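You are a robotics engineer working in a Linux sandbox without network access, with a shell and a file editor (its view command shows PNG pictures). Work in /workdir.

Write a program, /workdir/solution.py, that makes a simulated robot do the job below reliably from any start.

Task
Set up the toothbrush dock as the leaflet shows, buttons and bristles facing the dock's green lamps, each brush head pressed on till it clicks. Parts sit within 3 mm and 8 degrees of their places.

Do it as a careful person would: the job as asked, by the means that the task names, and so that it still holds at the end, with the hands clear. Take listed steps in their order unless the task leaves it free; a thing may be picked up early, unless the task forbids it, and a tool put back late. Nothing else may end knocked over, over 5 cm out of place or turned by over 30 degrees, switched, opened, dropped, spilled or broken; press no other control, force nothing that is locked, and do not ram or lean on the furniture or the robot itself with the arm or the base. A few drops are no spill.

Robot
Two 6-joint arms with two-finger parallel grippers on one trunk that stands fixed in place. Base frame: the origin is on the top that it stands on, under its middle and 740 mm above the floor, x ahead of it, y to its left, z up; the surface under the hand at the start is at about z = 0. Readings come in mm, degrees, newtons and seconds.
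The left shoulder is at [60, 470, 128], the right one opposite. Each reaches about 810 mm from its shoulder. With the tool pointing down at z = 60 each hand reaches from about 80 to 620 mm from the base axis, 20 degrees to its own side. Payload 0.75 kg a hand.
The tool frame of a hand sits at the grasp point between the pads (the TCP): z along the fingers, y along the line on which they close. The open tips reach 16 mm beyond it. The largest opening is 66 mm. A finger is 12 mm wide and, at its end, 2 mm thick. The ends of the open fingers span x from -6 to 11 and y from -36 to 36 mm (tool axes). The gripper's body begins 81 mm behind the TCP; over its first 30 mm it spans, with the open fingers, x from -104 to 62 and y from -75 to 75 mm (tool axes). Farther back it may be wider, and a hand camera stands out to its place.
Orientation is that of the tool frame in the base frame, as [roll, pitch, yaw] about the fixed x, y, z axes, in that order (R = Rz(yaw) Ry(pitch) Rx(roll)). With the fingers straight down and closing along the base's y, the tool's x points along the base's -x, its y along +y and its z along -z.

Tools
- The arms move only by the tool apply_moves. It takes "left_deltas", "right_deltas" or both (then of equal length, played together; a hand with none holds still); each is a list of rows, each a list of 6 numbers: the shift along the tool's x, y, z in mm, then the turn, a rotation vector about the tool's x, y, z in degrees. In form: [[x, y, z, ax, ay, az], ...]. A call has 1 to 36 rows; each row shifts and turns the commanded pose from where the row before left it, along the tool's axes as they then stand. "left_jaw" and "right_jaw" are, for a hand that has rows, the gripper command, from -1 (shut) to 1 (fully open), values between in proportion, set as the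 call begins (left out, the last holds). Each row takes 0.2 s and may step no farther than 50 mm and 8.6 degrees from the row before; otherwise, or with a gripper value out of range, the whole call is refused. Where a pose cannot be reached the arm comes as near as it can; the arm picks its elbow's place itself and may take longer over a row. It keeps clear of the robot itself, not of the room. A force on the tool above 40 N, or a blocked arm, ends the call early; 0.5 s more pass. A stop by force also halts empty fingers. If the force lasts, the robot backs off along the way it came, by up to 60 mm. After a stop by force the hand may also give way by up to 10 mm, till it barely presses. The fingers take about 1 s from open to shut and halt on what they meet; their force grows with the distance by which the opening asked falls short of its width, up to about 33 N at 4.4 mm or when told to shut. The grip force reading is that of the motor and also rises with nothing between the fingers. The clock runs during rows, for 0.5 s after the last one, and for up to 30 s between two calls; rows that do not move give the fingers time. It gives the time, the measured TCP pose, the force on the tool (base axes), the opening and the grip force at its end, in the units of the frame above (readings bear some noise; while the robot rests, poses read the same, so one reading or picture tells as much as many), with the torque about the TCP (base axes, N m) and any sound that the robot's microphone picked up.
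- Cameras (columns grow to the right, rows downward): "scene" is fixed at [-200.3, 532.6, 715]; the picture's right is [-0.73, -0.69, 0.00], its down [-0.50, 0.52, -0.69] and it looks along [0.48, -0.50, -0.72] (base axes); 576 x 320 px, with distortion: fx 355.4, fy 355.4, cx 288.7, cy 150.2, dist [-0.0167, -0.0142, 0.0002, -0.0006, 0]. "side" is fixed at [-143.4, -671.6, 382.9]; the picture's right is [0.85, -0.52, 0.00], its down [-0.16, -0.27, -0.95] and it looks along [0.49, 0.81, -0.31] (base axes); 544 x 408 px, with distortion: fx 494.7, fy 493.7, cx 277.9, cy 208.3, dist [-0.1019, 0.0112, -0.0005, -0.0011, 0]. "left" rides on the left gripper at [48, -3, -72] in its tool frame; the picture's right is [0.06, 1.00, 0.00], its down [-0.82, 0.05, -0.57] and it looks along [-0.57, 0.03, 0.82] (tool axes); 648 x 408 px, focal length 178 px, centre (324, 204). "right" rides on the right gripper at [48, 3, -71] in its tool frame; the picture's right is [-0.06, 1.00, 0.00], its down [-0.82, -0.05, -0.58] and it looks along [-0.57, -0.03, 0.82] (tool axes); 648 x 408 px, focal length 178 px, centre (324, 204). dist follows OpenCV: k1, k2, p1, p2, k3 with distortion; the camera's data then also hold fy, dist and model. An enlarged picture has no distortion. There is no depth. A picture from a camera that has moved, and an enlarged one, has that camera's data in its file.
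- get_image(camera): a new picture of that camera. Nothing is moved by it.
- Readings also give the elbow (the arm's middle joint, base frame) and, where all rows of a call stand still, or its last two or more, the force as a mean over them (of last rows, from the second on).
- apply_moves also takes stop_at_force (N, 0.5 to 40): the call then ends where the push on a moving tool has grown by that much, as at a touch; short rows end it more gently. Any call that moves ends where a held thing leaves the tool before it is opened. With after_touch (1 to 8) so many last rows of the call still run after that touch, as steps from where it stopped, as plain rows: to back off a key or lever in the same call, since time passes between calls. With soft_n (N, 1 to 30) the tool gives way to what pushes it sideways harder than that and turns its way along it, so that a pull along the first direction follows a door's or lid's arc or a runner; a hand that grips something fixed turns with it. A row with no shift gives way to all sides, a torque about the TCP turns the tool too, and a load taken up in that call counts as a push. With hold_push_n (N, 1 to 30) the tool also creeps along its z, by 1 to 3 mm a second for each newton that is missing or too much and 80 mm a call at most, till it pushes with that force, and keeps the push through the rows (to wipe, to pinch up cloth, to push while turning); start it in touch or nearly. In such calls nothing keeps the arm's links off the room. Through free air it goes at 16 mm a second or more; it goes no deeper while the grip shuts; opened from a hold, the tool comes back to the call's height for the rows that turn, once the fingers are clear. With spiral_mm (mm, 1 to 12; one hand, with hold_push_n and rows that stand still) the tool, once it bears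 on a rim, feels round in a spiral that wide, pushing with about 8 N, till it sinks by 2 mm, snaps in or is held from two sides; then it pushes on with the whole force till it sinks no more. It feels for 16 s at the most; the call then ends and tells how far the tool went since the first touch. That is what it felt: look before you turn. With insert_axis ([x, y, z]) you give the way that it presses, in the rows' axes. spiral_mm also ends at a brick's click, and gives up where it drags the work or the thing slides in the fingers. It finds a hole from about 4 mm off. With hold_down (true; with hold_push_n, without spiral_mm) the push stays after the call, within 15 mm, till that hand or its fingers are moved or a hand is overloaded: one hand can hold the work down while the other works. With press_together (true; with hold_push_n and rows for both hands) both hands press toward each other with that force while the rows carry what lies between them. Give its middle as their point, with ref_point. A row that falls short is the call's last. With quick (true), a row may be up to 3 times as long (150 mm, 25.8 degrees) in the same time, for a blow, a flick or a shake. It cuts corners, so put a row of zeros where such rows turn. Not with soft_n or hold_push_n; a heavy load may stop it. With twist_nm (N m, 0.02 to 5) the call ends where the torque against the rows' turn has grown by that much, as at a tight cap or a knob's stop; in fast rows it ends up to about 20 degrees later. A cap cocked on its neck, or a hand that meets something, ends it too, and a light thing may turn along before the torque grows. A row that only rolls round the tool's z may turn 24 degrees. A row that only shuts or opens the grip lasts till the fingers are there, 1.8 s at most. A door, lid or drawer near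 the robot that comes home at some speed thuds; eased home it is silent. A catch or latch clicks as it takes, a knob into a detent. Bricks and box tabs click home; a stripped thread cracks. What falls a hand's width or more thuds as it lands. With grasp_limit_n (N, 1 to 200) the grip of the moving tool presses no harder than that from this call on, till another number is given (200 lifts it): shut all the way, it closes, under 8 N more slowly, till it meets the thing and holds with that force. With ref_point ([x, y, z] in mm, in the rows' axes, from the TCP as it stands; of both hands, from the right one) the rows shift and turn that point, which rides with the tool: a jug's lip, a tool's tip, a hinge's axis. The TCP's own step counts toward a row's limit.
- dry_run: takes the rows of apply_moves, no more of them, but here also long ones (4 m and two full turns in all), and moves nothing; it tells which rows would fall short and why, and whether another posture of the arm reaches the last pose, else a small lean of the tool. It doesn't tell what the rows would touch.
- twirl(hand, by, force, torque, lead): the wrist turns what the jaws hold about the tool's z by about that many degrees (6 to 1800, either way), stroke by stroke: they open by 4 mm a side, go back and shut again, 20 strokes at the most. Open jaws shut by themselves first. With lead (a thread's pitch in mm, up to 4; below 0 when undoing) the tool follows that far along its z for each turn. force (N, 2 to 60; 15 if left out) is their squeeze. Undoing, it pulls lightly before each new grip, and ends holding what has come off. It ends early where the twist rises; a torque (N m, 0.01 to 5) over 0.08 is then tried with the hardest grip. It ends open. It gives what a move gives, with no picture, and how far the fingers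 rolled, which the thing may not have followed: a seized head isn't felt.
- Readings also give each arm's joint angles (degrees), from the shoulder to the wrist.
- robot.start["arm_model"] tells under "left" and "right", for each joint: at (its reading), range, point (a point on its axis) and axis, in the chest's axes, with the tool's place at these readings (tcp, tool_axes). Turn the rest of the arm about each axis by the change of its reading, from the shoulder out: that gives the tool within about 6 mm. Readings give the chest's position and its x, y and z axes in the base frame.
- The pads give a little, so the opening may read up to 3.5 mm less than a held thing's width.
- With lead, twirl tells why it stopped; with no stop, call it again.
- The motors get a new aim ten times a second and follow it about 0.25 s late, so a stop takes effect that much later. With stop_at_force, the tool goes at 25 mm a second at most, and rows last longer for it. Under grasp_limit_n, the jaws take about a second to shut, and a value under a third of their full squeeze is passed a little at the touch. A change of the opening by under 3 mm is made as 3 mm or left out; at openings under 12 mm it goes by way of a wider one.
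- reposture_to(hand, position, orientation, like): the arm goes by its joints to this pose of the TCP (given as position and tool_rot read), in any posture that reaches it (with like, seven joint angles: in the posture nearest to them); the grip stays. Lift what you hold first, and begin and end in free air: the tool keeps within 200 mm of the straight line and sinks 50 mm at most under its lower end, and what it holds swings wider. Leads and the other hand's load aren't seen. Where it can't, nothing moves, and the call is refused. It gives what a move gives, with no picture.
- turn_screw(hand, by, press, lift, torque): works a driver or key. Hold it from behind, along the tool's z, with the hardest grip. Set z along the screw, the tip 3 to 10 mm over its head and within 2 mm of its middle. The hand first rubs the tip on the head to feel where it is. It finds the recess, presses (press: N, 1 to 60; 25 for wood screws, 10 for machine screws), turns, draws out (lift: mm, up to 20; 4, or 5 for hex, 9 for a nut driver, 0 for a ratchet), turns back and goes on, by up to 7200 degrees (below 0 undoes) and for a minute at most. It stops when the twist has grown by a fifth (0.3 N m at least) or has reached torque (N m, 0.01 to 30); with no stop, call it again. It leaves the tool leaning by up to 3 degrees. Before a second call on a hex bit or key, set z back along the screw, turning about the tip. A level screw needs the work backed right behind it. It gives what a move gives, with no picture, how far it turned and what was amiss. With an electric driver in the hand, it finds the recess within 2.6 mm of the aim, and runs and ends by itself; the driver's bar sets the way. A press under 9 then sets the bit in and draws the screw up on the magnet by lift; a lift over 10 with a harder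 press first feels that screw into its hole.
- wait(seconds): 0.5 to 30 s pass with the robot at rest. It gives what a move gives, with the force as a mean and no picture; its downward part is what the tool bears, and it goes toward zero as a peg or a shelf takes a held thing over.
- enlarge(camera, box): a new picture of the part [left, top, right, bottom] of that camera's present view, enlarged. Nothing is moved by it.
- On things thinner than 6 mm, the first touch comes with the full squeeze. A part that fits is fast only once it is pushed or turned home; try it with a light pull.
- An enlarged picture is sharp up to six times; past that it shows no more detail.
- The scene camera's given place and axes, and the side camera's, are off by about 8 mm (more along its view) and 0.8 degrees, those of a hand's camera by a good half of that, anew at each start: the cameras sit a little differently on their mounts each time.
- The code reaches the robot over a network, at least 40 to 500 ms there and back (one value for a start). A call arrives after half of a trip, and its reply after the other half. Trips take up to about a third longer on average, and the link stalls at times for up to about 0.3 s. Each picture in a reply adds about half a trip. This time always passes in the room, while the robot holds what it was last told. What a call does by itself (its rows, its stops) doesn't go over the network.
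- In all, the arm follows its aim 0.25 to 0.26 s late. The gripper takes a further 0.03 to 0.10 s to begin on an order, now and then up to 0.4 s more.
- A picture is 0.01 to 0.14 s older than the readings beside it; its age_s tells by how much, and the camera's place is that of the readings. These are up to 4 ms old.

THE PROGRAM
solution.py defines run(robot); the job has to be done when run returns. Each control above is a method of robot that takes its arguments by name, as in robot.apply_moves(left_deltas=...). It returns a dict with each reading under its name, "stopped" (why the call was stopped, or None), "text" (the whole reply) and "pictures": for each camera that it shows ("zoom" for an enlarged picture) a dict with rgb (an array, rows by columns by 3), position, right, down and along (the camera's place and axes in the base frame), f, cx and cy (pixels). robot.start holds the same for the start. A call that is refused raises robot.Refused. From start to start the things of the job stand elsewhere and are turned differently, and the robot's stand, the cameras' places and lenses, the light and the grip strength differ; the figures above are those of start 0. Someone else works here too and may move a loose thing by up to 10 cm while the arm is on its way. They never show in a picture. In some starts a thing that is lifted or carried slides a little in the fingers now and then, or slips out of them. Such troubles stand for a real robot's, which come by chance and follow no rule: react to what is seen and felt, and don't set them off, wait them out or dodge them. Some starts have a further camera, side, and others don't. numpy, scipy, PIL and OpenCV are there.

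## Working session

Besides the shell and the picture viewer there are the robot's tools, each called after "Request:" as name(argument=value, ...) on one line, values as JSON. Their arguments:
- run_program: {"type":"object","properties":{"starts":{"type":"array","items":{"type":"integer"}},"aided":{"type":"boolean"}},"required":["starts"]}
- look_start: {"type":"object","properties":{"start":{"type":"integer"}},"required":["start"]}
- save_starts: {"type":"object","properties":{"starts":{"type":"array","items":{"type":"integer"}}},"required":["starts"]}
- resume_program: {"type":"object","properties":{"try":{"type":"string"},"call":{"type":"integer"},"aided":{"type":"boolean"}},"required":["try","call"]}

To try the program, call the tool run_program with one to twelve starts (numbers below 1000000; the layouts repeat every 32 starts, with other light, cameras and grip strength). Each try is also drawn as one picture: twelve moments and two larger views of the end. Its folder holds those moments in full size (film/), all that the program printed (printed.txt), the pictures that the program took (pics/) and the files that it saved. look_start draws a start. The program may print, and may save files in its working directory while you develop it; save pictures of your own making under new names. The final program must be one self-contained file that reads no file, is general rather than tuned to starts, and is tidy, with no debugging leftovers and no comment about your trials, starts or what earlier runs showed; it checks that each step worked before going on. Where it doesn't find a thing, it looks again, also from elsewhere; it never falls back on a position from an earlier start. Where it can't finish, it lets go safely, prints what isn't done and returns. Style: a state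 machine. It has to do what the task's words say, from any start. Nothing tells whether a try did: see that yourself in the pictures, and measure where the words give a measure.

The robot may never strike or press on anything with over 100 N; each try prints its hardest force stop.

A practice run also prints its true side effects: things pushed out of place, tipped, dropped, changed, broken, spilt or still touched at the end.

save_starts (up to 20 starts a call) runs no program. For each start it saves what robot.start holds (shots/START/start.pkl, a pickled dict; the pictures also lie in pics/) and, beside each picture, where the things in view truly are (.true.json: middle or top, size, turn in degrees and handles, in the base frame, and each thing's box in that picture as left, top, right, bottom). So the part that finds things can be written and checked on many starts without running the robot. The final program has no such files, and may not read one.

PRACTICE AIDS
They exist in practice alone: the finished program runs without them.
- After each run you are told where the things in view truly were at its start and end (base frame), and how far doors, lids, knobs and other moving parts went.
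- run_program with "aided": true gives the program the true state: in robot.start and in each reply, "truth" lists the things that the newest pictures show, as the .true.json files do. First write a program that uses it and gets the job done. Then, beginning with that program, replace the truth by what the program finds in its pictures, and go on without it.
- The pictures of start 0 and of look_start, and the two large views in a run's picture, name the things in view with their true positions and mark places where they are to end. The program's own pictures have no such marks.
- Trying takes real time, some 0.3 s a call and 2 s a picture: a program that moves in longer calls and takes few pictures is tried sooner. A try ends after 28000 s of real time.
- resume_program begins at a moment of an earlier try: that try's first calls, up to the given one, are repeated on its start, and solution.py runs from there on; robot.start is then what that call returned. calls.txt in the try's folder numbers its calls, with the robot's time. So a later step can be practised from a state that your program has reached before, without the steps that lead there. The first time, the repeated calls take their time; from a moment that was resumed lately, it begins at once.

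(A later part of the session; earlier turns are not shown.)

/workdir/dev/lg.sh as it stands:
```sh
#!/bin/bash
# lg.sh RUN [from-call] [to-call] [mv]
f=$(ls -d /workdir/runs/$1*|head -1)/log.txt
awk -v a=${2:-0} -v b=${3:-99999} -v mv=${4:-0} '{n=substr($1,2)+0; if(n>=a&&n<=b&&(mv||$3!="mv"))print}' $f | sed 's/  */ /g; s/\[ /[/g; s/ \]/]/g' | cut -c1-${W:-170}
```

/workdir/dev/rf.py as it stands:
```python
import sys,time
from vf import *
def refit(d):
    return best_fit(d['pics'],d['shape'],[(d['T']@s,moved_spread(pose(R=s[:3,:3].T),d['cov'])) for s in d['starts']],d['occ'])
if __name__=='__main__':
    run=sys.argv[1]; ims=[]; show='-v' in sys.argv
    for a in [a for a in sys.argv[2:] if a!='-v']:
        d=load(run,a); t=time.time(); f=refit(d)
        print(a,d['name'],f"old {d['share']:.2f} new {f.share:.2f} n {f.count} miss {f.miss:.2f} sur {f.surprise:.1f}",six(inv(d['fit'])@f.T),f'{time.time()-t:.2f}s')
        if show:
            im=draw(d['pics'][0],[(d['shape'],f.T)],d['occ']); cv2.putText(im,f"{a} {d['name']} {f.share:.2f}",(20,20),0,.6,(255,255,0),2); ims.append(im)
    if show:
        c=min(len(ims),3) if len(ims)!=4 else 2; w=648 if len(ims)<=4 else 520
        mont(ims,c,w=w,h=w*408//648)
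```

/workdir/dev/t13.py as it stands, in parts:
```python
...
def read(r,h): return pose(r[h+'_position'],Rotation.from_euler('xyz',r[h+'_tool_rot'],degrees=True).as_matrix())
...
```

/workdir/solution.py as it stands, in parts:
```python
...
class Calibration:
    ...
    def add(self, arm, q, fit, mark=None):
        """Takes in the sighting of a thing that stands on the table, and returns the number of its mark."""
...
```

```bash
cd /workdir/dev; cat m5_arm.py
```

```text
from m4_parts import *  # BUILD-DROP
from m0_dev import *  # BUILD-DROP
# ---------------------------------------------------------------- arms and their calibration

PLAY = np.array([0.1, 0.2, 0.38, 0.18, 0.24, 0.12])         # degrees by which a moving joint trails its command
PLAY_PER_LOAD = np.array([0, 0.075, 0, 0, 0, 0])            # and so many more for each N m that it bears
SAG = np.array([0, 0.12, 0.055, 0.8, 0.25, 0])              # degrees by which it gives way for each N m
REST_SCATTER = spread_of(0.1, 0.3, 0.22, 0.2, 0.25, 0.15)     # degrees by which it comes to rest off the expected place
STIFFNESS = np.array([0.75, 4.6, 3.9, 0.7, 0.65, 0.2])      # N m per degree
ARM_DOUBT = np.array([4, 4, 4, 0.5, 0.5, 0.5] + [2.2] * 6 + [0.01, 0.15, 0.15, 0.3, 0.3, 0.01] + [0.9, 0.9, 0.9, 0.4, 0.4, 0.4])
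CAMERA_NOISE = spread_of(0.5, 0.5, 0.5, 0.12, 0.12, 0.12)
FULL_OPENING = 66.0
TOUCH = 8.0   # newtons upward that are more than the joints' friction shows


class Interrupted(Exception):
    """A move ended before its last row, or the thing in the hand is gone."""


class Arm:
    """An arm: where its fingers and camera truly are, and moves that allow for the play in its joints."""

    def __init__(self, robot, side):
        self.robot, self.side = robot, side
        self.load, self.in_hand, self.held_width = None, None, 0.0
        self.heard_click, self.mount_readings = False, []
        self.take(robot.start)
        self.resync()
        self.posture_in(Picture(robot.start["pictures"][side]))
        self.eye = self.mount   # the camera, seen from the fingers
        self.set_errors(np.zeros(len(ARM_DOUBT)))

    @property
    def mount(self):
        """Where the readings put the camera on the hand."""
        return step_of(np.median(self.mount_readings, 0))

    def posture_in(self, pic):
        """The joint angles at which a picture was taken."""
        self.mount_readings.append(six(inv(fk(self.side, self.q)) @ pic.given))
        return ik(self.side, pic.given @ inv(self.mount))

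    def set_errors(self, errors):
        """Errors of the base's pose, the joints' zeros, their sag under weight, and the camera's mount."""
        self.errors = errors
        self.base = pose(SHOULDER[self.side]) @ step_of(errors[:6]) @ pose(-SHOULDER[self.side])
        self.wrist = self.eye @ step_of(errors[18:])

    def bent(self, q):
        return q + self.errors[6:12] + self.errors[12:18] * weight_torques(self.side, q)

    def camera_at(self, q):
        return self.base @ fk(self.side, self.bent(q)) @ self.wrist

    def tool_at(self, q):
        return self.camera_at(q) @ inv(self.eye)

    def joints_for(self, T):
        q = ik(self.side, inv(self.base) @ T @ self.eye @ inv(self.wrist)) - self.errors[6:12]
        return q - self.errors[12:18] * weight_torques(self.side, q)

    def camera_rates(self, q):
        """How the camera's pose, in its own axes, changes with each of the errors."""
        camera = fk(self.side, self.bent(q)) @ self.wrist
        joints = adjoint(pose(R=camera[:3, :3].T)) @ jacobian(self.side, self.bent(q), camera[:3, 3])
        return np.hstack([adjoint(inv(camera) @ pose(SHOULDER[self.side])), joints, joints * weight_torques(self.side, q), np.eye(6)])

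    @property
    def tool(self):
        return self.tool_at(self.q)

    @property
    def dropped(self):
        return self.load is not None and self.opening < self.held_width - max(1.5, 0.35 * self.held_width)

    @property
    def lead(self):
        """By how much the command has to be ahead of the goal, for the joints' play and their sag."""
        torques = weight_torques(self.side, self.goal)
        return self.leaning * (PLAY + PLAY_PER_LOAD * np.abs(torques)) - SAG * torques

    def take(self, reply):
        turn = Rotation.from_euler("xyz", reply[self.side + "_tool_rot"], degrees=True)
        self.q = ik(self.side, pose(reply[self.side + "_position"], turn.as_matrix()))
        self.opening = float(reply[self.side + "_gripper_width"])
        self.force = np.array(reply[self.side + "_force"], float)
        if self.load:
            self.load.put(self.tool @ self.in_hand)
        self.listen(reply)

    def listen(self, reply):
        self.heard_click |= any("heard" in line and ("snap" in line or "click" in line) for line in reply["text"].splitlines())

    def resync(self):
        """Takes the command to stand where the arm does."""
        self.command, self.goal, self.leaning, self.trim = self.q.copy(), self.q.copy(), np.zeros(6), np.zeros(6)
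        J = jacobian(self.side, self.q, np.zeros(3))
        self.command_doubt = 36 * J @ REST_SCATTER @ J.T

    def send(self, commands, opening=None, **options):
        """Plays a list of joint commands as rows."""
        rows = []
        for command in commands:
            whole = six(inv(fk(self.side, self.command)) @ fk(self.side, command))
            parts = 1 + int(max(np.linalg.norm(whole[:3]) / 45, np.linalg.norm(whole[3:]) / 8.2))
            poses = fk(self.side, np.linspace(self.command, command, parts + 1))
            rows += six(inv(poses[:-1]) @ poses[1:]).tolist()
            self.command = np.array(command)
        if opening is not None:
            options[self.side + "_jaw"] = float(np.clip(2 * opening / FULL_OPENING - 1, -1, 1))
        for first in range(0, len(rows), 36):
            reply = self.robot.apply_moves(**{self.side + "_deltas": rows[first:first + 36]}, **options)
            self.take(reply)
            trace_move(self, reply, len(rows))  # DEV
            if reply["stopped"] or "out of reach" in reply["text"]:
                self.resync()
                raise Interrupted(reply["stopped"] or "a pose was out of reach")
            if self.dropped:
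                self.goal = self.command - self.lead - self.trim
                raise Interrupted("the fingers are empty")

    def follow(self, path, pace=30.0, **options):
        """Goes through a list of joint angles at so many mm a row, each joint led by its play."""
        commands = []
        for q in path:
            ends = fk(self.side, np.linspace(self.goal, q, 5))
            steps = six(inv(ends[:-1]) @ ends[1:])
            length = max(np.linalg.norm(steps[:, :3], axis=1).sum() / pace, np.linalg.norm(steps[:, 3:], axis=1).sum() / min(7.0, pace / 2))
            for point in np.linspace(self.goal, q, 2 + int(length))[1:]:
                self.leaning = np.clip(self.leaning + 20 * (point - self.goal), -1, 1)
                self.goal = point
                commands.append(point + self.lead + self.trim)
        self.send(commands + commands[-1:], **options)

    def travel(self, path, pace=30.0, **options):
        """A move through free air; what is left of the way then shows where the command truly stands."""
        self.trim = np.zeros(6)
        self.follow(path, pace, **options)
        J = jacobian(self.side, self.q, np.zeros(3))
        noise = J @ REST_SCATTER @ J.T
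        gain = self.command_doubt @ np.linalg.inv(self.command_doubt + noise)
        self.command = self.command + np.linalg.solve(J, gain @ J @ np.clip(self.q - self.goal, -3, 3))
        self.command_doubt = (np.eye(6) - gain) @ self.command_doubt + 0.002 * noise

    def correct(self, gain, goal=None):
        """Takes part of what the joints still lack into the next commands."""
        self.trim = self.trim + gain * np.clip((self.goal if goal is None else goal) - self.q, -1.5, 1.5)

    def slide(self, *ends, pace=15.0, **options):
        """Takes the tool along straight ways from the last goal through these poses."""
        poses = [self.tool_at(self.goal)]
        for end in ends:
            way = six(inv(poses[-1]) @ end)
            count = 1 + int(max(np.linalg.norm(way[:3]) / (0.95 * pace), np.linalg.norm(way[3:]) / 6))
            poses += [poses[-1] @ step_of(way * k / count) for k in range(1, count + 1)]
        path = self.joints_for(np.array(poses[1:]))
        self.check_reach(path)
        self.follow(path, pace, **options)

    def check_reach(self, path):
        """Refuses a way through nearby poses on which a joint would pass its limit or have to swing round."""
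        if joint_room(path).min() < -0.4 or np.abs(np.diff(np.vstack([self.goal, path]), axis=0)).max() > 45:
            raise Interrupted("the way is out of reach")

    def settle(self, T, tolerance, point=(0, 0, 0), tries=4, rise=10.0):
        """Comes to rest at a pose from above, every joint leaning the way that it will go on; the miss counts at a point of the tool."""
        above, q = path = self.joints_for(np.array([shifted(T, rise * UP), T]))
        self.check_reach(path)
        way = np.where(q < above, -1, 1) * np.maximum(np.abs(q - above), 0.25)
        for attempt in range(tries):
            self.follow([q - way, q], 6.0)
            miss = np.r_[carry(self.tool, point) - carry(T, point), six(self.tool @ inv(T))[3:]]
            trace("settle", miss, self.goal - self.q)  # DEV
            if max(np.linalg.norm(miss[:2]), abs(miss[2]) / 3, np.linalg.norm(miss[3:])) < tolerance or self.force[2] > TOUCH + 3:
                return
            if attempt < tries - 1:
                self.correct(0.7 if attempt == 0 else 0.45)

    def push(self, T, force, point):
        """Aims at a pose, with the joints' commands so far ahead that the tool pushes with this force at a point."""
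        ahead = np.degrees(jacobian(self.side, self.q, point)[:3].T @ force) / 1000 / STIFFNESS
        self.goal = self.joints_for(T)
        self.send(list(np.linspace(self.command, self.goal + self.lead + self.trim + ahead, 4)[[1, 2, 3, 3]]))

    def relax(self):
        """Brings the command back to where the arm stands, so that it stops pressing."""
        self.goal, self.leaning, self.trim = self.q.copy(), np.zeros(6), np.zeros(6)
        self.send(list(np.linspace(self.command, self.goal + self.lead, 3)[1:]))

    def set_opening(self, opening, **options):
        self.send([self.command] * 5, opening, **options)


class Calibration:
    """Fits the errors of both arms, and the places of the things that they saw, to all sightings at once."""

    def __init__(self, arms):
        self.arms, self.marks, self.sightings = arms, [], []
        self.cov = np.diag(np.tile(ARM_DOUBT ** 2, len(arms)))

    def _rates(self, arm, q, seen, mark):
        rates = np.zeros((6, len(self.arms) * len(ARM_DOUBT) + 3 * len(self.marks)))
        first = self.arms.index(arm) * len(ARM_DOUBT)
        rates[:, first:first + len(ARM_DOUBT)] = adjoint(inv(seen)) @ arm.camera_rates(q)
        if mark is not None:
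            first = len(self.arms) * len(ARM_DOUBT) + 3 * mark
            rates[:, first:first + 3] = -np.eye(6)[:, [0, 1, 5]]
        return rates

    def doubt(self, arm, q, T, mark=None, last_view=None):
        """Covariance, in a thing's axes, of where it appears to this arm's camera, given its mark or its last view."""
        seen = inv(arm.camera_at(q)) @ T
        rates = self._rates(arm, q, seen, mark)
        if mark is None and last_view:
            rates -= self._rates(*last_view, inv(last_view[0].camera_at(last_view[1])) @ T, None)
        return rates @ self.cov @ rates.T + 2 * moved_spread(inv(seen), CAMERA_NOISE)

    def add(self, arm, q, fit, mark=None):
        """Takes in the sighting of a thing that stands on the table, and returns the number of its mark."""
        seen = inv(arm.camera_at(q)) @ fit.T
        if mark is None:
            mark = len(self.marks)
            self.marks.append(upright(*fit.T[:2, 3], 0, yaw_of(fit.T)))
        info = fit.info / 1.5
        weight = info @ np.linalg.inv(np.eye(6) + moved_spread(inv(seen), CAMERA_NOISE) @ info)
        self.sightings.append((arm, q, seen, (weight + weight.T) / 2 / max(1.0, fit.miss / 0.33) ** 6, mark))
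        for _ in range(3):
            self._improve()
        return mark

    def _improve(self):
        errors = np.concatenate([arm.errors for arm in self.arms] + [np.zeros(3 * len(self.marks))])
        prior = np.concatenate([np.tile(ARM_DOUBT ** -2, len(self.arms)), np.full(3 * len(self.marks), 1e-6)])
        normal, pull = np.diag(prior), prior * errors
        for arm, q, seen, weight, mark in self.sightings:
            miss, rates = six(inv(self.marks[mark]) @ arm.camera_at(q) @ seen), self._rates(arm, q, seen, mark)
            normal += rates.T @ weight @ rates
            pull += rates.T @ weight @ miss
        self.cov = np.linalg.inv(normal)
        errors -= self.cov @ pull
        for k, arm in enumerate(self.arms):
            arm.set_errors(errors[k * len(ARM_DOUBT):(k + 1) * len(ARM_DOUBT)])
        for k, (x, y, yaw) in enumerate(errors[len(self.arms) * len(ARM_DOUBT):].reshape(-1, 3)):
            self.marks[k] = self.marks[k] @ upright(x, y, 0, yaw)
```

Request:
run_program(starts=[74,75,76,77,78,80,82,83], aided=true)

```text
start 74: the program ran to its end; ended at 757 s after 520 calls; force stops 0; side effects: none; picture: runs/043_start74/film.png
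truly, at the start (base frame, mm): toothbrush dock middle [127.0, -212.0, 21.0], turned -83.0 degrees; drip tray middle [358.0, 85.0, 8.0], turned -121.0 degrees; pink toothbrush handle middle [411.0, 252.0, 93.0], turned -88.0 degrees; yellow name ring middle [217.0, -175.0, 5.0], turned -28.0 degrees; black toothbrush handle middle [439.0, 379.0, 93.0], turned -124.0 degrees; green name ring middle [216.0, -244.0, 5.0], turned -14.0 degrees; teal toothbrush handle middle [425.0, 316.0, 93.0], turned -94.0 degrees; orange name ring middle [296.0, -163.0, 5.0], turned 91.0 degrees; brush head middle [386.0, -69.0, 50.0], turned -87.0 degrees; brush head middle [389.0, -124.0, 50.0], turned -87.0 degrees; brush head middle [391.0, -179.0, 50.0], turned -87.0 degrees; peg board middle [391.0, -123.0, 14.0], turned -87.0 degrees; handle block middle [425.0, 316.0, 12.0], turned -102.0 degrees; leaflet middle [593.0, -34.0, 133.0], turned -93.0 degrees
truly, at the end (base frame, mm): toothbrush dock middle [127.0, -212.0, 21.0], turned -83.0 degrees; drip tray middle [133.0, -210.0, 32.0], turned -83.0 degrees; pink toothbrush handle middle [125.0, -151.0, 116.0], turned -83.0 degrees; yellow name ring middle [125.0, -151.0, 173.0], turned -91.0 degrees; black toothbrush handle middle [132.0, -211.0, 116.0], turned -82.0 degrees; green name ring middle [133.0, -210.0, 173.0], turned -37.0 degrees; teal toothbrush handle middle [140.0, -270.0, 116.0], turned -82.0 degrees; orange name ring middle [141.0, -270.0, 173.0], turned 118.0 degrees; brush head middle [139.0, -271.0, 215.0], turned -83.0 degrees; brush head middle [123.0, -152.0, 215.0], turned -84.0 degrees; brush head middle [131.0, -211.0, 215.0], turned -84.0 degrees; handle block middle [424.0, 316.0, 12.0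], turned -103.0 degrees
The dock is set up.

start 75: the program ran to its end; ended at 754 s after 488 calls; force stops 0; side effects: none; picture: runs/043_start75/film.png
truly, at the start (base frame, mm): toothbrush dock middle [354.0, 120.0, 21.0], turned 102.0 degrees; drip tray middle [226.0, 398.0, 8.0], turned -158.0 degrees; pink toothbrush handle middle [421.0, 346.0, 93.0], turned -91.0 degrees; yellow name ring middle [242.0, 46.0, 5.0], turned -36.0 degrees; black toothbrush handle middle [453.0, 472.0, 93.0], turned -127.0 degrees; green name ring middle [407.0, -262.0, 5.0], turned -85.0 degrees; teal toothbrush handle middle [437.0, 409.0, 93.0], turned -97.0 degrees; orange name ring middle [230.0, -96.0, 5.0], turned 0.0 degrees; brush head middle [373.0, -51.0, 50.0], turned -107.0 degrees; brush head middle [356.0, -104.0, 50.0], turned -107.0 degrees; brush head middle [340.0, -156.0, 50.0], turned -107.0 degrees; peg board middle [358.0, -104.0, 14.0], turned -107.0 degrees; handle block middle [437.0, 409.0, 12.0], turned -105.0 degrees; leaflet middle [592.0, 57.0, 133.0], turned -82.0 degrees
truly, at the end (base frame, mm): toothbrush dock middle [354.0, 120.0, 21.0], turned 102.0 degrees; drip tray middle [350.0, 119.0, 32.0], turned -78.0 degrees; pink toothbrush handle middle [361.0, 60.0, 116.0], turned 101.0 degrees; yellow name ring middle [361.0, 60.0, 173.0], turned -53.0 degrees; black toothbrush handle middle [349.0, 119.0, 116.0], turned 103.0 degrees; green name ring middle [349.0, 119.0, 173.0], turned -64.0 degrees; teal toothbrush handle middle [337.0, 178.0, 116.0], turned 102.0 degrees; orange name ring middle [337.0, 178.0, 173.0], turned -90.0 degrees; brush head middle [339.0, 178.0, 215.0], turned 101.0 degrees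; brush head middle [363.0, 60.0, 215.0], turned 102.0 degrees; brush head middle [351.0, 119.0, 215.0], turned 102.0 degrees; handle block middle [436.0, 409.0, 12.0], turned -104.0 degrees
The dock is set up.

start 76: the program ran to its end; ended at 1217 s after 616 calls; force stops 0; side effects: none; picture: runs/043_start76/film.png
truly, at the start (base frame, mm): toothbrush dock middle [139.0, -116.0, 21.0], turned -95.0 degrees; drip tray middle [74.0, 175.0, 8.0], turned 169.0 degrees; pink toothbrush handle middle [374.0, 89.0, 93.0], turned -68.0 degrees; yellow name ring middle [412.0, -16.0, 5.0], turned -175.0 degrees; black toothbrush handle middle [357.0, 218.0, 93.0], turned -104.0 degrees; green name ring middle [278.0, 89.0, 5.0], turned 65.0 degrees; teal toothbrush handle middle [366.0, 153.0, 93.0], turned -74.0 degrees; orange name ring middle [137.0, -275.0, 5.0], turned -174.0 degrees; brush head middle [242.0, -109.0, 50.0], turned -95.0 degrees; brush head middle [237.0, -164.0, 50.0], turned -95.0 degrees; brush head middle [231.0, -218.0, 50.0], turned -95.0 degrees; handle block middle [366.0, 153.0, 12.0], turned -82.0 degrees; peg board middle [239.0, -164.0, 14.0], turned -95.0 degrees; leaflet middle [547.0, 44.0, 133.0], turned -91.0 degrees
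truly, at the end (base frame, mm): toothbrush dock middle [139.0, -116.0, 21.0], turned -95.0 degrees; drip tray middle [144.0, -115.0, 32.0], turned -95.0 degrees; pink toothbrush handle middle [150.0, -57.0, 116.0], turned -94.0 degrees; yellow name ring middle [150.0, -57.0, 173.0], turned -39.0 degrees; black toothbrush handle middle [144.0, -116.0, 116.0], turned -94.0 degrees; green name ring middle [145.0, -115.0, 173.0], turned 152.0 degrees; teal toothbrush handle middle [139.0, -176.0, 116.0], turned -95.0 degrees; orange name ring middle [139.0, -176.0, 173.0], turned 165.0 degrees; brush head middle [138.0, -175.0, 215.0], turned -94.0 degrees; brush head middle [148.0, -56.0, 215.0], turned -96.0 degrees; brush head middle [142.0, -116.0, 215.0], turned -95.0 degrees; peg board middle [236.0, -165.0, 14.0], turned -96.0 degrees; handle block middle [365.0, 154.0, 12.0], turned -82.0 degrees
The dock is set up.

start 77: the program ran to its end; ended at 656 s after 449 calls; force stops 0; side effects: none; picture: runs/043_start77/film.png
truly, at the start (base frame, mm): toothbrush dock middle [226.0, -66.0, 21.0], turned -53.0 degrees; drip tray middle [352.0, 526.0, 8.0], turned -15.0 degrees; pink toothbrush handle middle [473.0, 199.0, 93.0], turned -51.0 degrees; yellow name ring middle [575.0, -236.0, 5.0], turned 92.0 degrees; black toothbrush handle middle [417.0, 317.0, 93.0], turned -87.0 degrees; green name ring middle [422.0, 122.0, 5.0], turned -45.0 degrees; teal toothbrush handle middle [445.0, 258.0, 93.0], turned -57.0 degrees; orange name ring middle [409.0, -87.0, 5.0], turned 67.0 degrees; brush head middle [504.0, -43.0, 50.0], turned -90.0 degrees; brush head middle [504.0, -98.0, 50.0], turned -90.0 degrees; brush head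 middle [504.0, -153.0, 50.0], turned -90.0 degrees; handle block middle [445.0, 258.0, 12.0], turned -65.0 degrees; peg board middle [506.0, -98.0, 14.0], turned -90.0 degrees; leaflet middle [662.0, 67.0, 133.0], turned -89.0 degrees
truly, at the end (base frame, mm): toothbrush dock middle [226.0, -66.0, 21.0], turned -53.0 degrees; drip tray middle [231.0, -63.0, 32.0], turned 127.0 degrees; pink toothbrush handle middle [194.0, -16.0, 116.0], turned -52.0 degrees; yellow name ring middle [194.0, -16.0, 173.0], turned -152.0 degrees; black toothbrush handle middle [231.0, -64.0, 116.0], turned -55.0 degrees; green name ring middle [231.0, -64.0, 173.0], turned -139.0 degrees; teal toothbrush handle middle [267.0, -111.0, 116.0], turned -52.0 degrees; orange name ring middle [267.0, -112.0, 173.0], turned 93.0 degrees; brush head middle [265.0, -113.0, 215.0], turned -50.0 degrees; brush head middle [193.0, -17.0, 215.0], turned -52.0 degrees; brush head middle [229.0, -65.0, 215.0], turned -53.0 degrees; handle block middle [444.0, 259.0, 12.0], turned -65.0 degrees
The dock is set up.

start 78: the program ran to its end; ended at 788 s after 442 calls; force stops 0; side effects: none; picture: runs/043_start78/film.png
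truly, at the start (base frame, mm): toothbrush dock middle [173.0, 139.0, 21.0], turned 128.0 degrees; drip tray middle [226.0, 358.0, 8.0], turned -68.0 degrees; pink toothbrush handle middle [360.0, 291.0, 93.0], turned -100.0 degrees; yellow name ring middle [414.0, 125.0, 5.0], turned 113.0 degrees; black toothbrush handle middle [412.0, 409.0, 93.0], turned -136.0 degrees; green name ring middle [365.0, 50.0, 5.0], turned -96.0 degrees; teal toothbrush handle middle [386.0, 350.0, 93.0], turned -106.0 degrees; orange name ring middle [360.0, 2.0, 5.0], turned -59.0 degrees; brush head middle [249.0, -94.0, 50.0], turned -86.0 degrees; brush head middle [253.0, -149.0, 50.0], turned -86.0 degrees; brush head middle [257.0, -204.0, 50.0], turned -86.0 degrees; peg board middle [255.0, -149.0, 14.0], turned -86.0 degrees; handle block middle [386.0, 350.0, 12.0], turned -114.0 degrees; leaflet middle [590.0, 138.0, 133.0], turned -85.0 degrees
truly, at the end (base frame, mm): toothbrush dock middle [173.0, 139.0, 21.0], turned 128.0 degrees; drip tray middle [169.0, 135.0, 32.0], turned 128.0 degrees; pink toothbrush handle middle [207.0, 89.0, 116.0], turned 128.0 degrees; yellow name ring middle [207.0, 88.0, 173.0], turned 90.0 degrees; black toothbrush handle middle [169.0, 135.0, 116.0], turned 129.0 degrees; green name ring middle [169.0, 135.0, 173.0], turned -40.0 degrees; teal toothbrush handle middle [132.0, 183.0, 116.0], turned 128.0 degrees; orange name ring middle [132.0, 183.0, 173.0], turned -60.0 degrees; brush head middle [208.0, 90.0, 215.0], turned 128.0 degrees; brush head middle [134.0, 184.0, 215.0], turned 129.0 degrees; brush head middle [171.0, 137.0, 215.0], turned 128.0 degrees; handle block middle [385.0, 350.0, 12.0], turned -114.0 degrees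; peg board middle [252.0, -155.0, 14.0], turned -86.0 degrees
The dock is set up.

start 80: the program ran to its end; ended at 1027 s after 622 calls; force stops 0; side effects: none; picture: runs/043_start80/film.png
truly, at the start (base frame, mm): toothbrush dock middle [505.0, 56.0, 21.0], turned 90.0 degrees; drip tray middle [190.0, -148.0, 8.0], turned -19.0 degrees; pink toothbrush handle middle [329.0, 103.0, 93.0], turned -104.0 degrees; yellow name ring middle [304.0, -311.0, 5.0], turned 120.0 degrees; black toothbrush handle middle [391.0, 218.0, 93.0], turned -140.0 degrees; green name ring middle [337.0, -51.0, 5.0], turned 133.0 degrees; teal toothbrush handle middle [360.0, 160.0, 93.0], turned -110.0 degrees; orange name ring middle [206.0, -405.0, 5.0], turned 128.0 degrees; brush head middle [480.0, -181.0, 50.0], turned -70.0 degrees; brush head middle [499.0, -233.0, 50.0], turned -70.0 degrees; brush head middle [517.0, -285.0, 50.0], turned -70.0 degrees; handle block middle [360.0, 160.0, 12.0], turned -118.0 degrees; peg board middle [501.0, -232.0, 14.0], turned -70.0 degrees; leaflet middle [671.0, -139.0, 133.0], turned -91.0 degrees
truly, at the end (base frame, mm): toothbrush dock middle [505.0, 56.0, 21.0], turned 90.0 degrees; drip tray middle [499.0, 56.0, 32.0], turned -90.0 degrees; pink toothbrush handle middle [500.0, -4.0, 116.0], turned 91.0 degrees; yellow name ring middle [500.0, -4.0, 173.0], turned -10.0 degrees; black toothbrush handle middle [500.0, 56.0, 116.0], turned 88.0 degrees; green name ring middle [500.0, 56.0, 173.0], turned -157.0 degrees; teal toothbrush handle middle [499.0, 116.0, 116.0], turned 89.0 degrees; orange name ring middle [499.0, 117.0, 173.0], turned -178.0 degrees; brush head middle [502.0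, 56.0, 215.0], turned 90.0 degrees; brush head middle [502.0, -4.0, 215.0], turned 90.0 degrees; brush head middle [501.0, 116.0, 215.0], turned 90.0 degrees; handle block middle [359.0, 161.0, 12.0], turned -119.0 degrees
The dock is set up.

start 82: the program ran to its end; ended at 1054 s after 583 calls; force stops 0; side effects: none; picture: runs/043_start82/film.png
truly, at the start (base frame, mm): toothbrush dock middle [222.0, 119.0, 21.0], turned -89.0 degrees; drip tray middle [15.0, 205.0, 8.0], turned -32.0 degrees; pink toothbrush handle middle [367.0, 209.0, 93.0], turned -70.0 degrees; yellow name ring middle [60.0, -53.0, 5.0], turned 87.0 degrees; black toothbrush handle middle [353.0, 339.0, 93.0], turned -106.0 degrees; green name ring middle [275.0, -120.0, 5.0], turned 55.0 degrees; teal toothbrush handle middle [360.0, 274.0, 93.0], turned -76.0 degrees; orange name ring middle [341.0, 102.0, 5.0], turned 132.0 degrees; brush head middle [171.0, -134.0, 50.0], turned -82.0 degrees; brush head middle [178.0, -188.0, 50.0], turned -82.0 degrees; brush head middle [186.0, -243.0, 50.0], turned -82.0 degrees; handle block middle [360.0, 274.0, 12.0], turned -84.0 degrees; peg board middle [180.0, -188.0, 14.0], turned -82.0 degrees
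truly, at the end (base frame, mm): toothbrush dock middle [222.0, 119.0, 21.0], turned -89.0 degrees; drip tray middle [228.0, 119.0, 32.0], turned 91.0 degrees; pink toothbrush handle middle [226.0, 179.0, 116.0], turned -89.0 degrees; yellow name ring middle [227.0, 179.0, 173.0], turned 18.0 degrees; black toothbrush handle middle [228.0, 119.0, 116.0], turned -88.0 degrees; green name ring middle [228.0, 120.0, 173.0], turned 176.0 degrees; teal toothbrush handle middle [229.0, 59.0, 116.0], turned -89.0 degrees; orange name ring middle [229.0, 59.0, 173.0], turned 121.0 degrees; brush head middle [227.0, 59.0, 215.0], turned -88.0 degrees; brush head middle [224.0, 179.0, 215.0], turned -89.0 degrees; brush head middle [226.0, 119.0, 215.0], turned -89.0 degrees; handle block middle [359.0, 274.0, 12.0], turned -84.0 degrees; peg board middle [176.0, -198.0, 14.0], turned -83.0 degrees
The dock is set up.

start 83: the program ran to its end; ended at 800 s after 505 calls; force stops 0; side effects: none; picture: runs/043_start83/film.png
truly, at the start (base frame, mm): toothbrush dock middle [227.0, 47.0, 21.0], turned 29.0 degrees; drip tray middle [200.0, 257.0, 8.0], turned 102.0 degrees; pink toothbrush handle middle [464.0, 85.0, 93.0], turned -76.0 degrees; yellow name ring middle [453.0, -149.0, 5.0], turned 100.0 degrees; black toothbrush handle middle [464.0, 215.0, 93.0], turned -112.0 degrees; green name ring middle [299.0, -277.0, 5.0], turned -163.0 degrees; teal toothbrush handle middle [464.0, 150.0, 93.0], turned -82.0 degrees; orange name ring middle [413.0, 6.0, 5.0], turned -112.0 degrees; brush head middle [509.0, -215.0, 50.0], turned -96.0 degrees; brush head middle [503.0, -269.0, 50.0], turned -96.0 degrees; brush head middle [497.0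, -324.0, 50.0], turned -96.0 degrees
truly, at the end (base frame, mm): toothbrush dock middle [227.0, 47.0, 21.0], turned 29.0 degrees; drip tray middle [225.0, 52.0, 32.0], turned 29.0 degrees; pink toothbrush handle middle [172.0, 22.0, 116.0], turned 29.0 degrees; yellow name ring middle [172.0, 22.0, 173.0], turned -179.0 degrees; black toothbrush handle middle [225.0, 51.0, 116.0], turned 30.0 degrees; green name ring middle [225.0, 51.0, 173.0], turned -153.0 degrees; teal toothbrush handle middle [277.0, 81.0, 116.0], turned 30.0 degrees; orange name ring middle [277.0, 81.0, 173.0], turned -126.0 degrees; brush head middle [278.0, 79.0, 215.0], turned 29.0 degrees; brush head middle [173.0, 20.0, 215.0], turned 30.0 degrees; brush head middle [226.0, 50.0, 215.0], turned 30.0 degrees; peg board middle [501.0, -273.0, 14.0], turned -97.0 degrees
The dock is set up.
```

```bash
cd /workdir/dev; grep "INTERRUPTED\|LOST\|BUG" /workdir/runs/043_*/log.txt | cut -c1-200; cat dg.sh fl.sh; grep -c press /workdir/runs/043_*/log.txt
```

```text
/workdir/runs/043_start74/log.txt:[87 t177] INTERRUPTED the part can't be placed as it is held
/workdir/runs/043_start76/log.txt:[107 t256] INTERRUPTED stopped in row 7 (right hand): the held thing left the tool; the commanded pose is now the measured one
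/workdir/runs/043_start76/log.txt:[135 t318] INTERRUPTED the part can't be placed as it is held
/workdir/runs/043_start76/log.txt:[416 t857] LOST orange ring
/workdir/runs/043_start80/log.txt:[133 t246] INTERRUPTED the part does not go on
/workdir/runs/043_start82/log.txt:[284 t521] INTERRUPTED the way is out of reach
/workdir/runs/043_start82/log.txt:[285 t523] INTERRUPTED the part can't be placed as it is held
/workdir/runs/043_start82/log.txt:[525 t962] INTERRUPTED the part does not go on
#!/bin/bash
# digest: dg.sh RUN [from to]
f=$(ls -d /workdir/runs/$1*|head -1)/log.txt
awk -v a=${2:-0} -v b=${3:-99999} '{n=substr($1,2)+0} /^\[/{ok=(n>=a&&n<=b)} ok' $f | grep -v "TEXT head pan, tilt: [^|]*$" | grep -E "PLAN|LOST|INTERRUPTED|BUG|Error|FORCED|judge.*False|guesses|thud|survey.*None" | sed -E 's/array|[][()]//g; s/ +/ /g; s/\., /,/g; s/, /,/g' | cut -c1-${W:-150}
#!/bin/bash
# fl.sh RUN from to [grep] : short list of fits
W=260 ./lg.sh $1 $2 $3 | grep -v "TEXT head pan\|settle\|survey\|resid\|errors" | grep "${4:-.}" | sed 's/foot_top_z.*//; s/real.*//; s/toothbrush//; s/miss //; s/share //; s/brush head/head/; s/ t[0-9]*\]/]/' | python3 -c "
import sys,re
for l in sys.stdin: print(re.sub(r'(-?\d+\.\d)\d+(?=[ \]])(?=[^\[]*\])',r'\1',l.rstrip()).replace('.0,',',')[:${WW:-150}])"
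/workdir/runs/043_start74/log.txt:32
/workdir/runs/043_start75/log.txt:36
/workdir/runs/043_start76/log.txt:31
/workdir/runs/043_start77/log.txt:33
/workdir/runs/043_start78/log.txt:35
/workdir/runs/043_start80/log.txt:33
/workdir/runs/043_start82/log.txt:36
/workdir/runs/043_start83/log.txt:36
```

```bash
cd /workdir/dev; W=130 ./dg.sh 043_start82 | tail -n 75 | cut -c1-130
```

```text
49 t101 guesses leaflet 1.59,544,20,0,-0,-0,-94,0.55,544,-52,0,-0,-0,-94,0.55,748,-4,0,0,0,-90.
52 t111 guesses peg board 1.36,182,-192,0,0,0,102,0.95,357,263,0,0,0,96,0.94,350,298,0,0,0,96.
55 t118 guesses handle block 1.19,357,270,0,0,0,96,0.48,371,214,0,0,0,102,0.39,364,305,0,0,0,96.
58 t129 guesses drip tray 1.01,21,207,0,0,0,144,0.58,-14,228,0,0,0,150,0.44,56,186,0,0,0,150.
66 t144 guesses green ring 1.25,276,-119,0,0,0,0.
69 t156 guesses yellow ring 0.83,60,-53,0,0,0,0.
71 t159 guesses orange ring 2.89,345,103,0,0,0,0.
81 t186 PLAN drip tray left cost 29.4 lean 35 q -73. 19. 116. -24. 76. -30. spot None
120 t256 PLAN black handle left cost 2.6 lean 0 q -24. -2. 113. -0. 71. 21. spot None
162 t323 PLAN pink handle left cost 2.8 lean 0 q -39. 11. 95. -0. 76. -99. spot None
207 t392 PLAN teal handle left cost 2.8 lean 0 q -33. 4. 105. -0. 73. -7. spot None
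241 t442 PLAN green ring left cost 6.5 lean 20 q -73. 53. 48. 12. 65. -38. spot None
265 t482 PLAN yellow ring right cost 19.6 lean 41 q 70. 28. 104. 47. 66. 56. spot None
284 t521 INTERRUPTED the way is out of reach
285 t523 INTERRUPTED the part can't be placed as it is held
299 t548 PLAN yellow ring left cost 6.3 lean 20 q -73. 42. 68. -20. 78. -68. spot None
329 t604 PLAN orange ring left cost 1.7 lean 0 q -52. 30. 88. -0. 64. -43. spot None
358 t648 PLAN brush head 1 right cost 11.4 lean 0 q 59. -6. 135. 1. 51. 104. spot 345. 0. 0. 0. 0. 30.
382 t696 PLAN brush head 1 left cost 1.3 lean 0 q -59. 46. 57. -0. 79. 91. spot None
422 t771 PLAN brush head 2 right cost 12.1 lean 0 q 67. 3. 125. 2. 53. -28. spot 380. 0. 0. 0. 0. 90.
449 t826 PLAN brush head 2 left cost 1.7 lean 0 q -55. 50. 48. -1. 83. -146. spot None
495 t907 PLAN brush head 3 right cost 5.0 lean 20 q 64. 1. 131. 21. 34. 134. spot None
525 t962 INTERRUPTED the part does not go on
```

```bash
cd /workdir/dev; WW=170 ./fl.sh 043_start82 508 545 | cut -c1-170 | head -70
```

```text
[508] STATE ALIGN head 3
[508] peek 105.0 25.0
[510] fit 207 head 3 r 0.89 n 58 0.44 sur 0.4 f 615 moved [-0.0 0.1 0. 0.0 -0.0 0.4] true [225, 35, 272.0] -88 tilt=1
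[510] fit 208 head 3 r 0.89 n 58 0.43 sur 0.2 f 615 moved [-0.0 0.1 -0. 0.0 -0.0 0.5] true [225, 35, 272.0] -88 tilt=1
[511] fit 209 teal handle r 0.87 n 154 0.60 sur 1.6 f 926 moved [-1.2 -1.3 0.0 -0.6 0.4 0.] true [229, 59, 116.0] -89 tilt=0
[511] panel teal handle True 0.0 -180.0 0.0 False
[518] fit 210 head 3 r 0.95 n 62 0.41 sur 0.2 f 615 moved [0.0 -0.0 -0.0 -0.0 -0. 0.0] true [228, 59, 244.0] -89 tilt=1
[518] fit 211 head 3 r 0.97 n 63 0.40 sur 0.1 f 615 moved [0.0 -0.0 -0.0 -0.0 -0.0 0.2] true [228, 59, 244.0] -89 tilt=1
[518] align 0 [-0.2 0.6 -1.4 -0.1 -0.0 0.1]
[523] fit 212 head 3 r 0.95 n 62 0.41 sur 0.0 f 615 moved [0.0 0.0 0.0 0.0 -0.0 -0.0] true [228, 58, 246.0] -88 tilt=0
[523] fit 213 head 3 r 0.95 n 62 0.38 sur 0.1 f 615 moved [0.0 0.0 -0.0 0.0 -0.0 0.2] true [228, 58, 246.0] -88 tilt=0
[523] align 1 [0.2 0.2 0.6 0.1 0.0 0.1]
[523] STATE INSERT head 3
[524] lower 22.2 27.63 [1.8 3.4 1.2]
[525] lower 19.2 25.94 [1.5 2.7 1.7]
[525] INTERRUPTED the part does not go on
[525] STATE RECOVER head 3
[526] STATE CARRY head 3
[527] STATE ALIGN head 3
[527] peek 105.0 25.0
[529] fit 214 head 3 r 0.88 n 57 0.44 sur 0.2 f 615 moved [-0.0 0.0 -0.0 0.0 -0. 0.1] true [230, 33, 270.0] -88 tilt=0
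[529] fit 215 head 3 r 0.89 n 59 0.47 sur 0.1 f 615 moved [-0.0 0.0 -0.0 0.0 -0.0 0.1] true [230, 33, 270.0] -88 tilt=0
[530] fit 216 teal handle r 0.83 n 151 0.72 sur 2.3 f 913 moved [-1.8 0.1 0.1 -0.5 1.0 -0.] true [229, 59, 116.0] -89 tilt=0
[530] panel teal handle True 0.0 -180.0 0.0 False
[535] fit 217 head 3 r 0.91 n 59 0.41 sur 0.1 f 615 moved [-0.0 -0.0 0.0 -0.0 0.0 -0.0] true [228, 57, 245.0] -89 tilt=1
[535] fit 218 head 3 r 0.89 n 58 0.45 sur 0.1 f 615 moved [-0.0 -0.0 -0.0 -0.0 0. 0.1] true [228, 57, 245.0] -89 tilt=1
[535] align 0 [1.0 0.4 -0.8 -0.0 -0.1 -0.0]
[540] fit 219 head 3 r 0.88 n 57 0.46 sur 0.0 f 615 moved [-0.0 -0.0 0.0 -0. 0.0 0.0] true [228, 56, 246.0] -88 tilt=1
[540] fit 220 head 3 r 0.88 n 57 0.42 sur 0.0 f 615 moved [-0.0 0. -0.0 0.0 0.0 0.0] true [228, 56, 246.0] -88 tilt=1
[540] align 1 [2.5 -0.0 0.5 -0.2 -0.1 0.0]
[542] fit 221 head 3 r 0.91 n 59 0.46 sur 0.1 f 614 moved [0.0 0.0 -0.0 0.0 -0.0 -0.0] true [228, 57, 245.0] -89 tilt=1
[542] fit 222 head 3 r 0.91 n 59 0.47 sur 0.0 f 614 moved [0.0 0.0 -0.0 0.0 -0.0 -0.0] true [228, 57, 245.0] -89 tilt=1
[542] align 2 [1.0 0.3 -0.7 0.2 -0.0 -0.2]
```

```bash
cd /workdir/dev; WW=170 ./fl.sh 043_start80 118 140 | cut -c1-170 | head -50
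```

```text
[118] grip 25.0 26.5
[120] fit 39 black handle l 0.69 n 72 0.40 sur 0.8 f 215 moved [-0.0 0.6 -0.4 0.3 0.2 0.2] true [391, 217, 151.0] -140 tilt=0
[120] fit 40 black handle l 0.75 n 72 0.36 sur 1.8 f 215 moved [3.3 5.7 -0.1 2.7 -1.4 0.6] true [391, 217, 151.0] -140 tilt=0
[120] fit 41 black handle l 0.64 n 69 0.47 sur 1.8 f 215 moved [0.9 2.3 -3.0 1. -0.2 0.4] true [391, 217, 151.0] -140 tilt=0
[120] STATE CARRY black handle
[121] STATE ALIGN black handle
[121] peek 69.0 50.0
[123] fit 42 black handle l 0.68 n 67 0.45 sur 0.6 f 209 moved [0.1 -0.0 -0.4 0.1 -0.1 -0.0] true [535, 95, 168.0] 89 tilt=2
[123] fit 43 black handle l 0.69 n 74 0.46 sur 0.5 f 209 moved [-3.0 -4.7 -0.1 -2.4 1.6 -0.4] true [535, 95, 168.0] 89 tilt=2
[123] fit 44 black handle l 0.59 n 65 0.60 sur 1.3 f 209 moved [-1.9 -2.7 -4.9 -1.4 1. -0.2] true [535, 95, 168.0] 89 tilt=2
[124] fit 45 dock l 1.00 n 113 0.22 sur 0.3 f 484 moved [-0.1 -0.1 -0.1 0.0 -0.0 -0.1] true [505, 56, 21.0] 90 tilt=0
[129] fit 46 black handle l 0.74 n 72 0.40 sur 0.2 f 210 moved [-0.1 -0.0 0.0 0.0 0. 0.0] true [501, 57, 134.0] 89 tilt=3
[129] fit 47 black handle l 0.76 n 74 0.46 sur 2.1 f 210 moved [1.3 2.0 0.1 0.9 -0.6 0.0] true [501, 57, 134.0] 89 tilt=3
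[129] fit 48 black handle l 0.54 n 64 0.52 sur 0.6 f 210 moved [-2.8 -4.0 -9.5 -2.5 1.7 -0.3] true [501, 57, 134.0] 89 tilt=3
[129] align 0 [0.1 -0.7 0.5 0.0 -0.0 0.4]
[131] fit 49 black handle l 0.74 n 72 0.42 sur 0.1 f 210 moved [-0.0 -0.1 0.0 -0.0 0. -0.0] true [500, 57, 134.0] 88 tilt=3
[131] fit 50 black handle l 0.78 n 75 0.51 sur 1.9 f 210 moved [2.6 3.6 0.1 1.9 -1.3 0.2] true [500, 57, 134.0] 88 tilt=3
[131] fit 51 black handle l 0.62 n 68 0.55 sur 1.8 f 210 moved [0.7 1.0 -2.9 0.6 -0.4 0.0] true [500, 57, 134.0] 88 tilt=3
[131] align 1 [0.7 -0.2 0.1 -0.1 -0.0 0.1]
[131] STATE INSERT black handle
[132] lower 10.5 14.26 [1.8 0.2 5.9]
[133] lower 7.5 14.22 [1.2 -2.8 8.7]
[133] INTERRUPTED the part does not go on
[133] STATE RECOVER black handle
[134] STATE CARRY black handle
[135] STATE ALIGN black handle
[135] peek 69.0 50.0
[137] fit 52 black handle l 0.72 n 71 0.48 sur 0.8 f 210 moved [0.5 -0.7 0.2 -0.5 -0.2 -0.3] true [536, 93, 171.0] 88 tilt=1
[137] fit 53 black handle l 0.77 n 75 0.52 sur 2.1 f 210 moved [2.1 1.3 0.5 0.3 -0.8 -0.2] true [536, 93, 171.0] 88 tilt=1
[137] fit 54 black handle l 0.59 n 63 0.46 sur 2.0 f 210 moved [2.3 1.7 -2.2 0.7 -1.1 -0.3] true [536, 93, 171.0] 88 tilt=1
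[138] fit 55 dock l 1.00 n 103 0.22 sur 0.2 f 477 moved [0.2 -0.0 -0.0 0.0 -0.0 -0.] true [505, 56, 21.0] 90 tilt=0
```

```bash
cd /workdir/dev; cp m*.py bak9/; cat build.py head.txt; python3 build.py final; cd /workdir; grep -n -i "trace\|DEV\|truth\|open(\|pickle\|debug\|start [0-9]" solution.py | head; awk 'length>160' solution.py | wc -l; awk '{print length}' solution.py | sort -n | tail -3; python3 -m pyflakes solution.py 2>&1 | head; sed -n 1,60p solution.py
```

```text
import sys,re
final='final' in sys.argv; extra=[a for a in sys.argv[1:] if a.endswith('.py')]
mods=['m1_kin','m2_shape','m3_edge','m4_parts','m5_arm','m6_space','m7_eyes','m8_job']
top,body=[],[]
for m in mods:
    for l in open(f'/workdir/dev/{m}.py').read().rstrip().split('\n')+['','']:
        if l.endswith('# BUILD-DROP') or (final and l.endswith('# DEV')): continue
        if l.endswith('# BUILD-TOP'): top.append(l.replace('  # BUILD-TOP','')); continue
        body.append(l)
top=sorted(set(top),key=lambda l:('scipy' in l,'enum' not in l and 'contextlib' not in l and 'itertools' not in l,l))
head=open('/workdir/dev/head.txt').read()
src=head+'\n'.join(top)+'\n\n'+'\n'.join(body).rstrip()+'\n'
if not final:
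    src=src.replace('    Job(robot).run()','    Job(_Spy(robot)).run()')+'\n'+open('/workdir/dev/dev_trace.py').read()
    for a in sys.argv[1:]:
        if '@' in a:
            import glob
            r,n=a.split('@'); src+=f"\ndef run(robot): _resume(robot, '{glob.glob('/workdir/runs/'+r+'*')[0]}/st/{n}.pkl')\n"
    for e in extra: src+='\n'+open('/workdir/dev/'+e).read()
else: src=src.replace(' as trouble:',':')
compile(src,'solution.py','exec'); open('/workdir/solution.py','w').write(src); print(len(src.splitlines()),'lines')
"""Sets up the toothbrush dock: drip tray, handles, name rings, brush heads."""
2451 lines
362:MOST_SURPRISE = 7.0   # standard deviations by which a fit may lie off its guess
6
164
184
191
python3.13: No module named pyflakes
"""Sets up the toothbrush dock: drip tray, handles, name rings, brush heads."""
from contextlib import suppress
from enum import Enum
from itertools import permutations
import cv2
import numpy as np
from scipy.ndimage import gaussian_filter1d
from scipy.sparse.csgraph import dijkstra
from scipy.spatial import ConvexHull
from scipy.spatial.transform import Rotation

# ---------------------------------------------------------------- poses

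EYE = np.eye(4)
UP = np.array([0.0, 0.0, 1.0])


def unit(v):
    v = np.asarray(v, float)
    return v / np.maximum(np.linalg.norm(v, axis=-1, keepdims=True), 1e-12)


def wrap(angle):
    return (angle + 180.0) % 360.0 - 180.0


def ramp(x, lo, hi):
    return np.clip((x - lo) / (hi - lo), 0, 1)


def rot(vec):
    """Rotation matrix of a rotation vector in degrees."""
    return cv2.Rodrigues(np.radians(np.asarray(vec, float)))[0]


def spin(axis, angle):
    """Rotation matrices about the x, y or z axis (0, 1, 2) for any array of angles in degrees."""
    angle = np.radians(angle)
    i, j = (axis + 1) % 3, (axis + 2) % 3
    R = np.zeros(np.shape(angle) + (3, 3))
    R[..., axis, axis] = 1
    R[..., i, i] = R[..., j, j] = np.cos(angle)
    R[..., j, i], R[..., i, j] = np.sin(angle), -np.sin(angle)
    return R


def pose(p=(0, 0, 0), R=EYE[:3, :3]):
    T = np.zeros(np.broadcast_shapes(np.shape(p)[:-1], np.shape(R)[:-2]) + (4, 4))
    T[..., :3, :3], T[..., :3, 3], T[..., 3, 3] = R, p, 1
    return T


def upright(x, y, z, yaw):
    return pose((x, y, z), spin(2, yaw))


def inv(T):
    R = np.swapaxes(T[..., :3, :3], -1, -2)
    return pose(-(R @ T[..., :3, 3:])[..., 0], R)
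```

```bash
cd /workdir/dev; cat > /tmp/unused.py <<'EOF'
import ast,re,collections
src=open('/workdir/solution.py').read()
t=ast.parse(src)
defs=set()
for n in ast.walk(t):
    if isinstance(n,(ast.FunctionDef,ast.ClassDef)): defs.add(n.name)
for n in t.body:
    if isinstance(n,ast.Assign):
        for x in ast.walk(n):
            if isinstance(x,ast.Name) and isinstance(x.ctx,ast.Store) and x.id.isupper(): defs.add(x.id)
    if isinstance(n,(ast.Import,ast.ImportFrom)):
        for a in n.names: defs.add((a.asname or a.name).split('.')[0])
words=collections.Counter(re.findall(r'\w+',src))
print([d for d in sorted(defs) if words[d]<2 and d.upper() not in words])
# attributes stored but never loaded
st=set();ld=set()
for n in ast.walk(t):
    if isinstance(n,ast.Attribute): (st if isinstance(n.ctx,ast.Store) else ld).add(n.attr)
print(sorted(st-ld))
# unused locals
for f in ast.walk(t):
    if isinstance(f,ast.FunctionDef):
        s={x.id for x in ast.walk(f) if isinstance(x,ast.Name) and isinstance(x.ctx,ast.Store)}|{a.arg for a in f.args.args}
        l={x.id for x in ast.walk(f) if isinstance(x,ast.Name) and isinstance(x.ctx,ast.Load)}
        u=s-l-{'_','self'}
        if u: print(f.name,u)
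for n in ast.walk(t):
    if isinstance(n,ast.ExceptHandler) and n.name and not any(isinstance(x,ast.Name) and x.id==n.name for x in ast.walk(n)): print('unused except name',n.name,n.lineno)
EOF
python3 /tmp/unused.py
```

```text
['__add__', 'at_height']
['surprise']
candidates {'score'}
```

```bash
cd /workdir/dev; grep -n "at_height" -A6 m*.py | head -30; grep -n "surprise" m*.py dev_trace.py rf.py vf.py | cut -c1-140; awk 'length>160 {print FILENAME": "FNR": "$0}' m[1-8]*.py | grep -v "# DEV"
```

```text
m3_edge.py:32:    def at_height(self, uv, z):
m3_edge.py-33-        d = self.rays(uv)
m3_edge.py-34-        return self.camera[:3, 3] + d * ((z - self.camera[2, 3]) / np.minimum(d[:, 2], -1e-3))[:, None]
m3_edge.py-35-
m3_edge.py-36-    def holds(self, uv, border=2):
m3_edge.py-37-        return ((uv > border) & (uv < self.size - 1 - border)).all(-1)
m3_edge.py-38-
m3_edge.py:133:    def __init__(self, T, info, share=0.0, count=0, miss=9.0, surprise=0.0):
m3_edge.py:134:        self.T, self.info, self.count, self.miss, self.surprise = T, info, count, miss, surprise
m3_edge.py:135:        self.share = share if surprise < MOST_SURPRISE else 0.0
m3_edge.py:136:        self.merit = self.share - 0.15 * miss - 0.004 * surprise ** 2
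dev_trace.py:18:    trace(' fit', n, thing.name, pic.arm.side[0], f'share {fit.share:.2f} n {fit.count} miss {fit.miss:.2f} sur {fit.surpris
rf.py:9:        print(a,d['name'],f"old {d['share']:.2f} new {f.share:.2f} n {f.count} miss {f.miss:.2f} sur {f.surprise:.1f}",six(inv(d['fi
m6_space.py: 8:                       + [(52, 0, -81, 20), (-58, 0, -108, 23), (-78, 0, -123, 29), (-45, 0, -132, 20), (0, 0, -135, 34), (0, 0, -172, 36), (0, 0, -205, 40)], float)
m7_eyes.py: 252:         uv = sight_lines(lens, thing.whole(thing.T, lens.camera), thing.T, others + [(arm.load.shape, tool @ arm.in_hand), (finger_cover(arm.opening), tool)])[0]
m7_eyes.py: 262:         share, count = (min(LEAST_SHARE[thing.kind], 0.42 if thing.kind == "handle" else 0.48), 20) if near else (LEAST_SHARE[thing.kind], 55 if thing.kind in ("dock", "tray") else 26)
m7_eyes.py: 322:         fit = self.fit(pic, thing, T, cov + spread_of(0, 0, 0, 0, 0, 18 * (thing.kind == "head")), [inv(T) @ place @ turn for place in places for turn in turns])
m7_eyes.py: 354:         places = np.column_stack([middle[:2] + dice.normal(size=(count, 2)) * 170 + (0 if facing is None else 70 * facing[:2]), dice.uniform(np.clip(space.floor + 45, 120, 325), 350, count)])
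m8_job.py: 7: State = Enum("State", "RAISE_HANDS SURVEY CHOOSE FIND_FRONT PICK CARRY SET_DOWN ALIGN INSERT PRESS TURN RELEASE CHECK RECOVER PUT_ASIDE VERIFY LET_GO PARK DONE")
```

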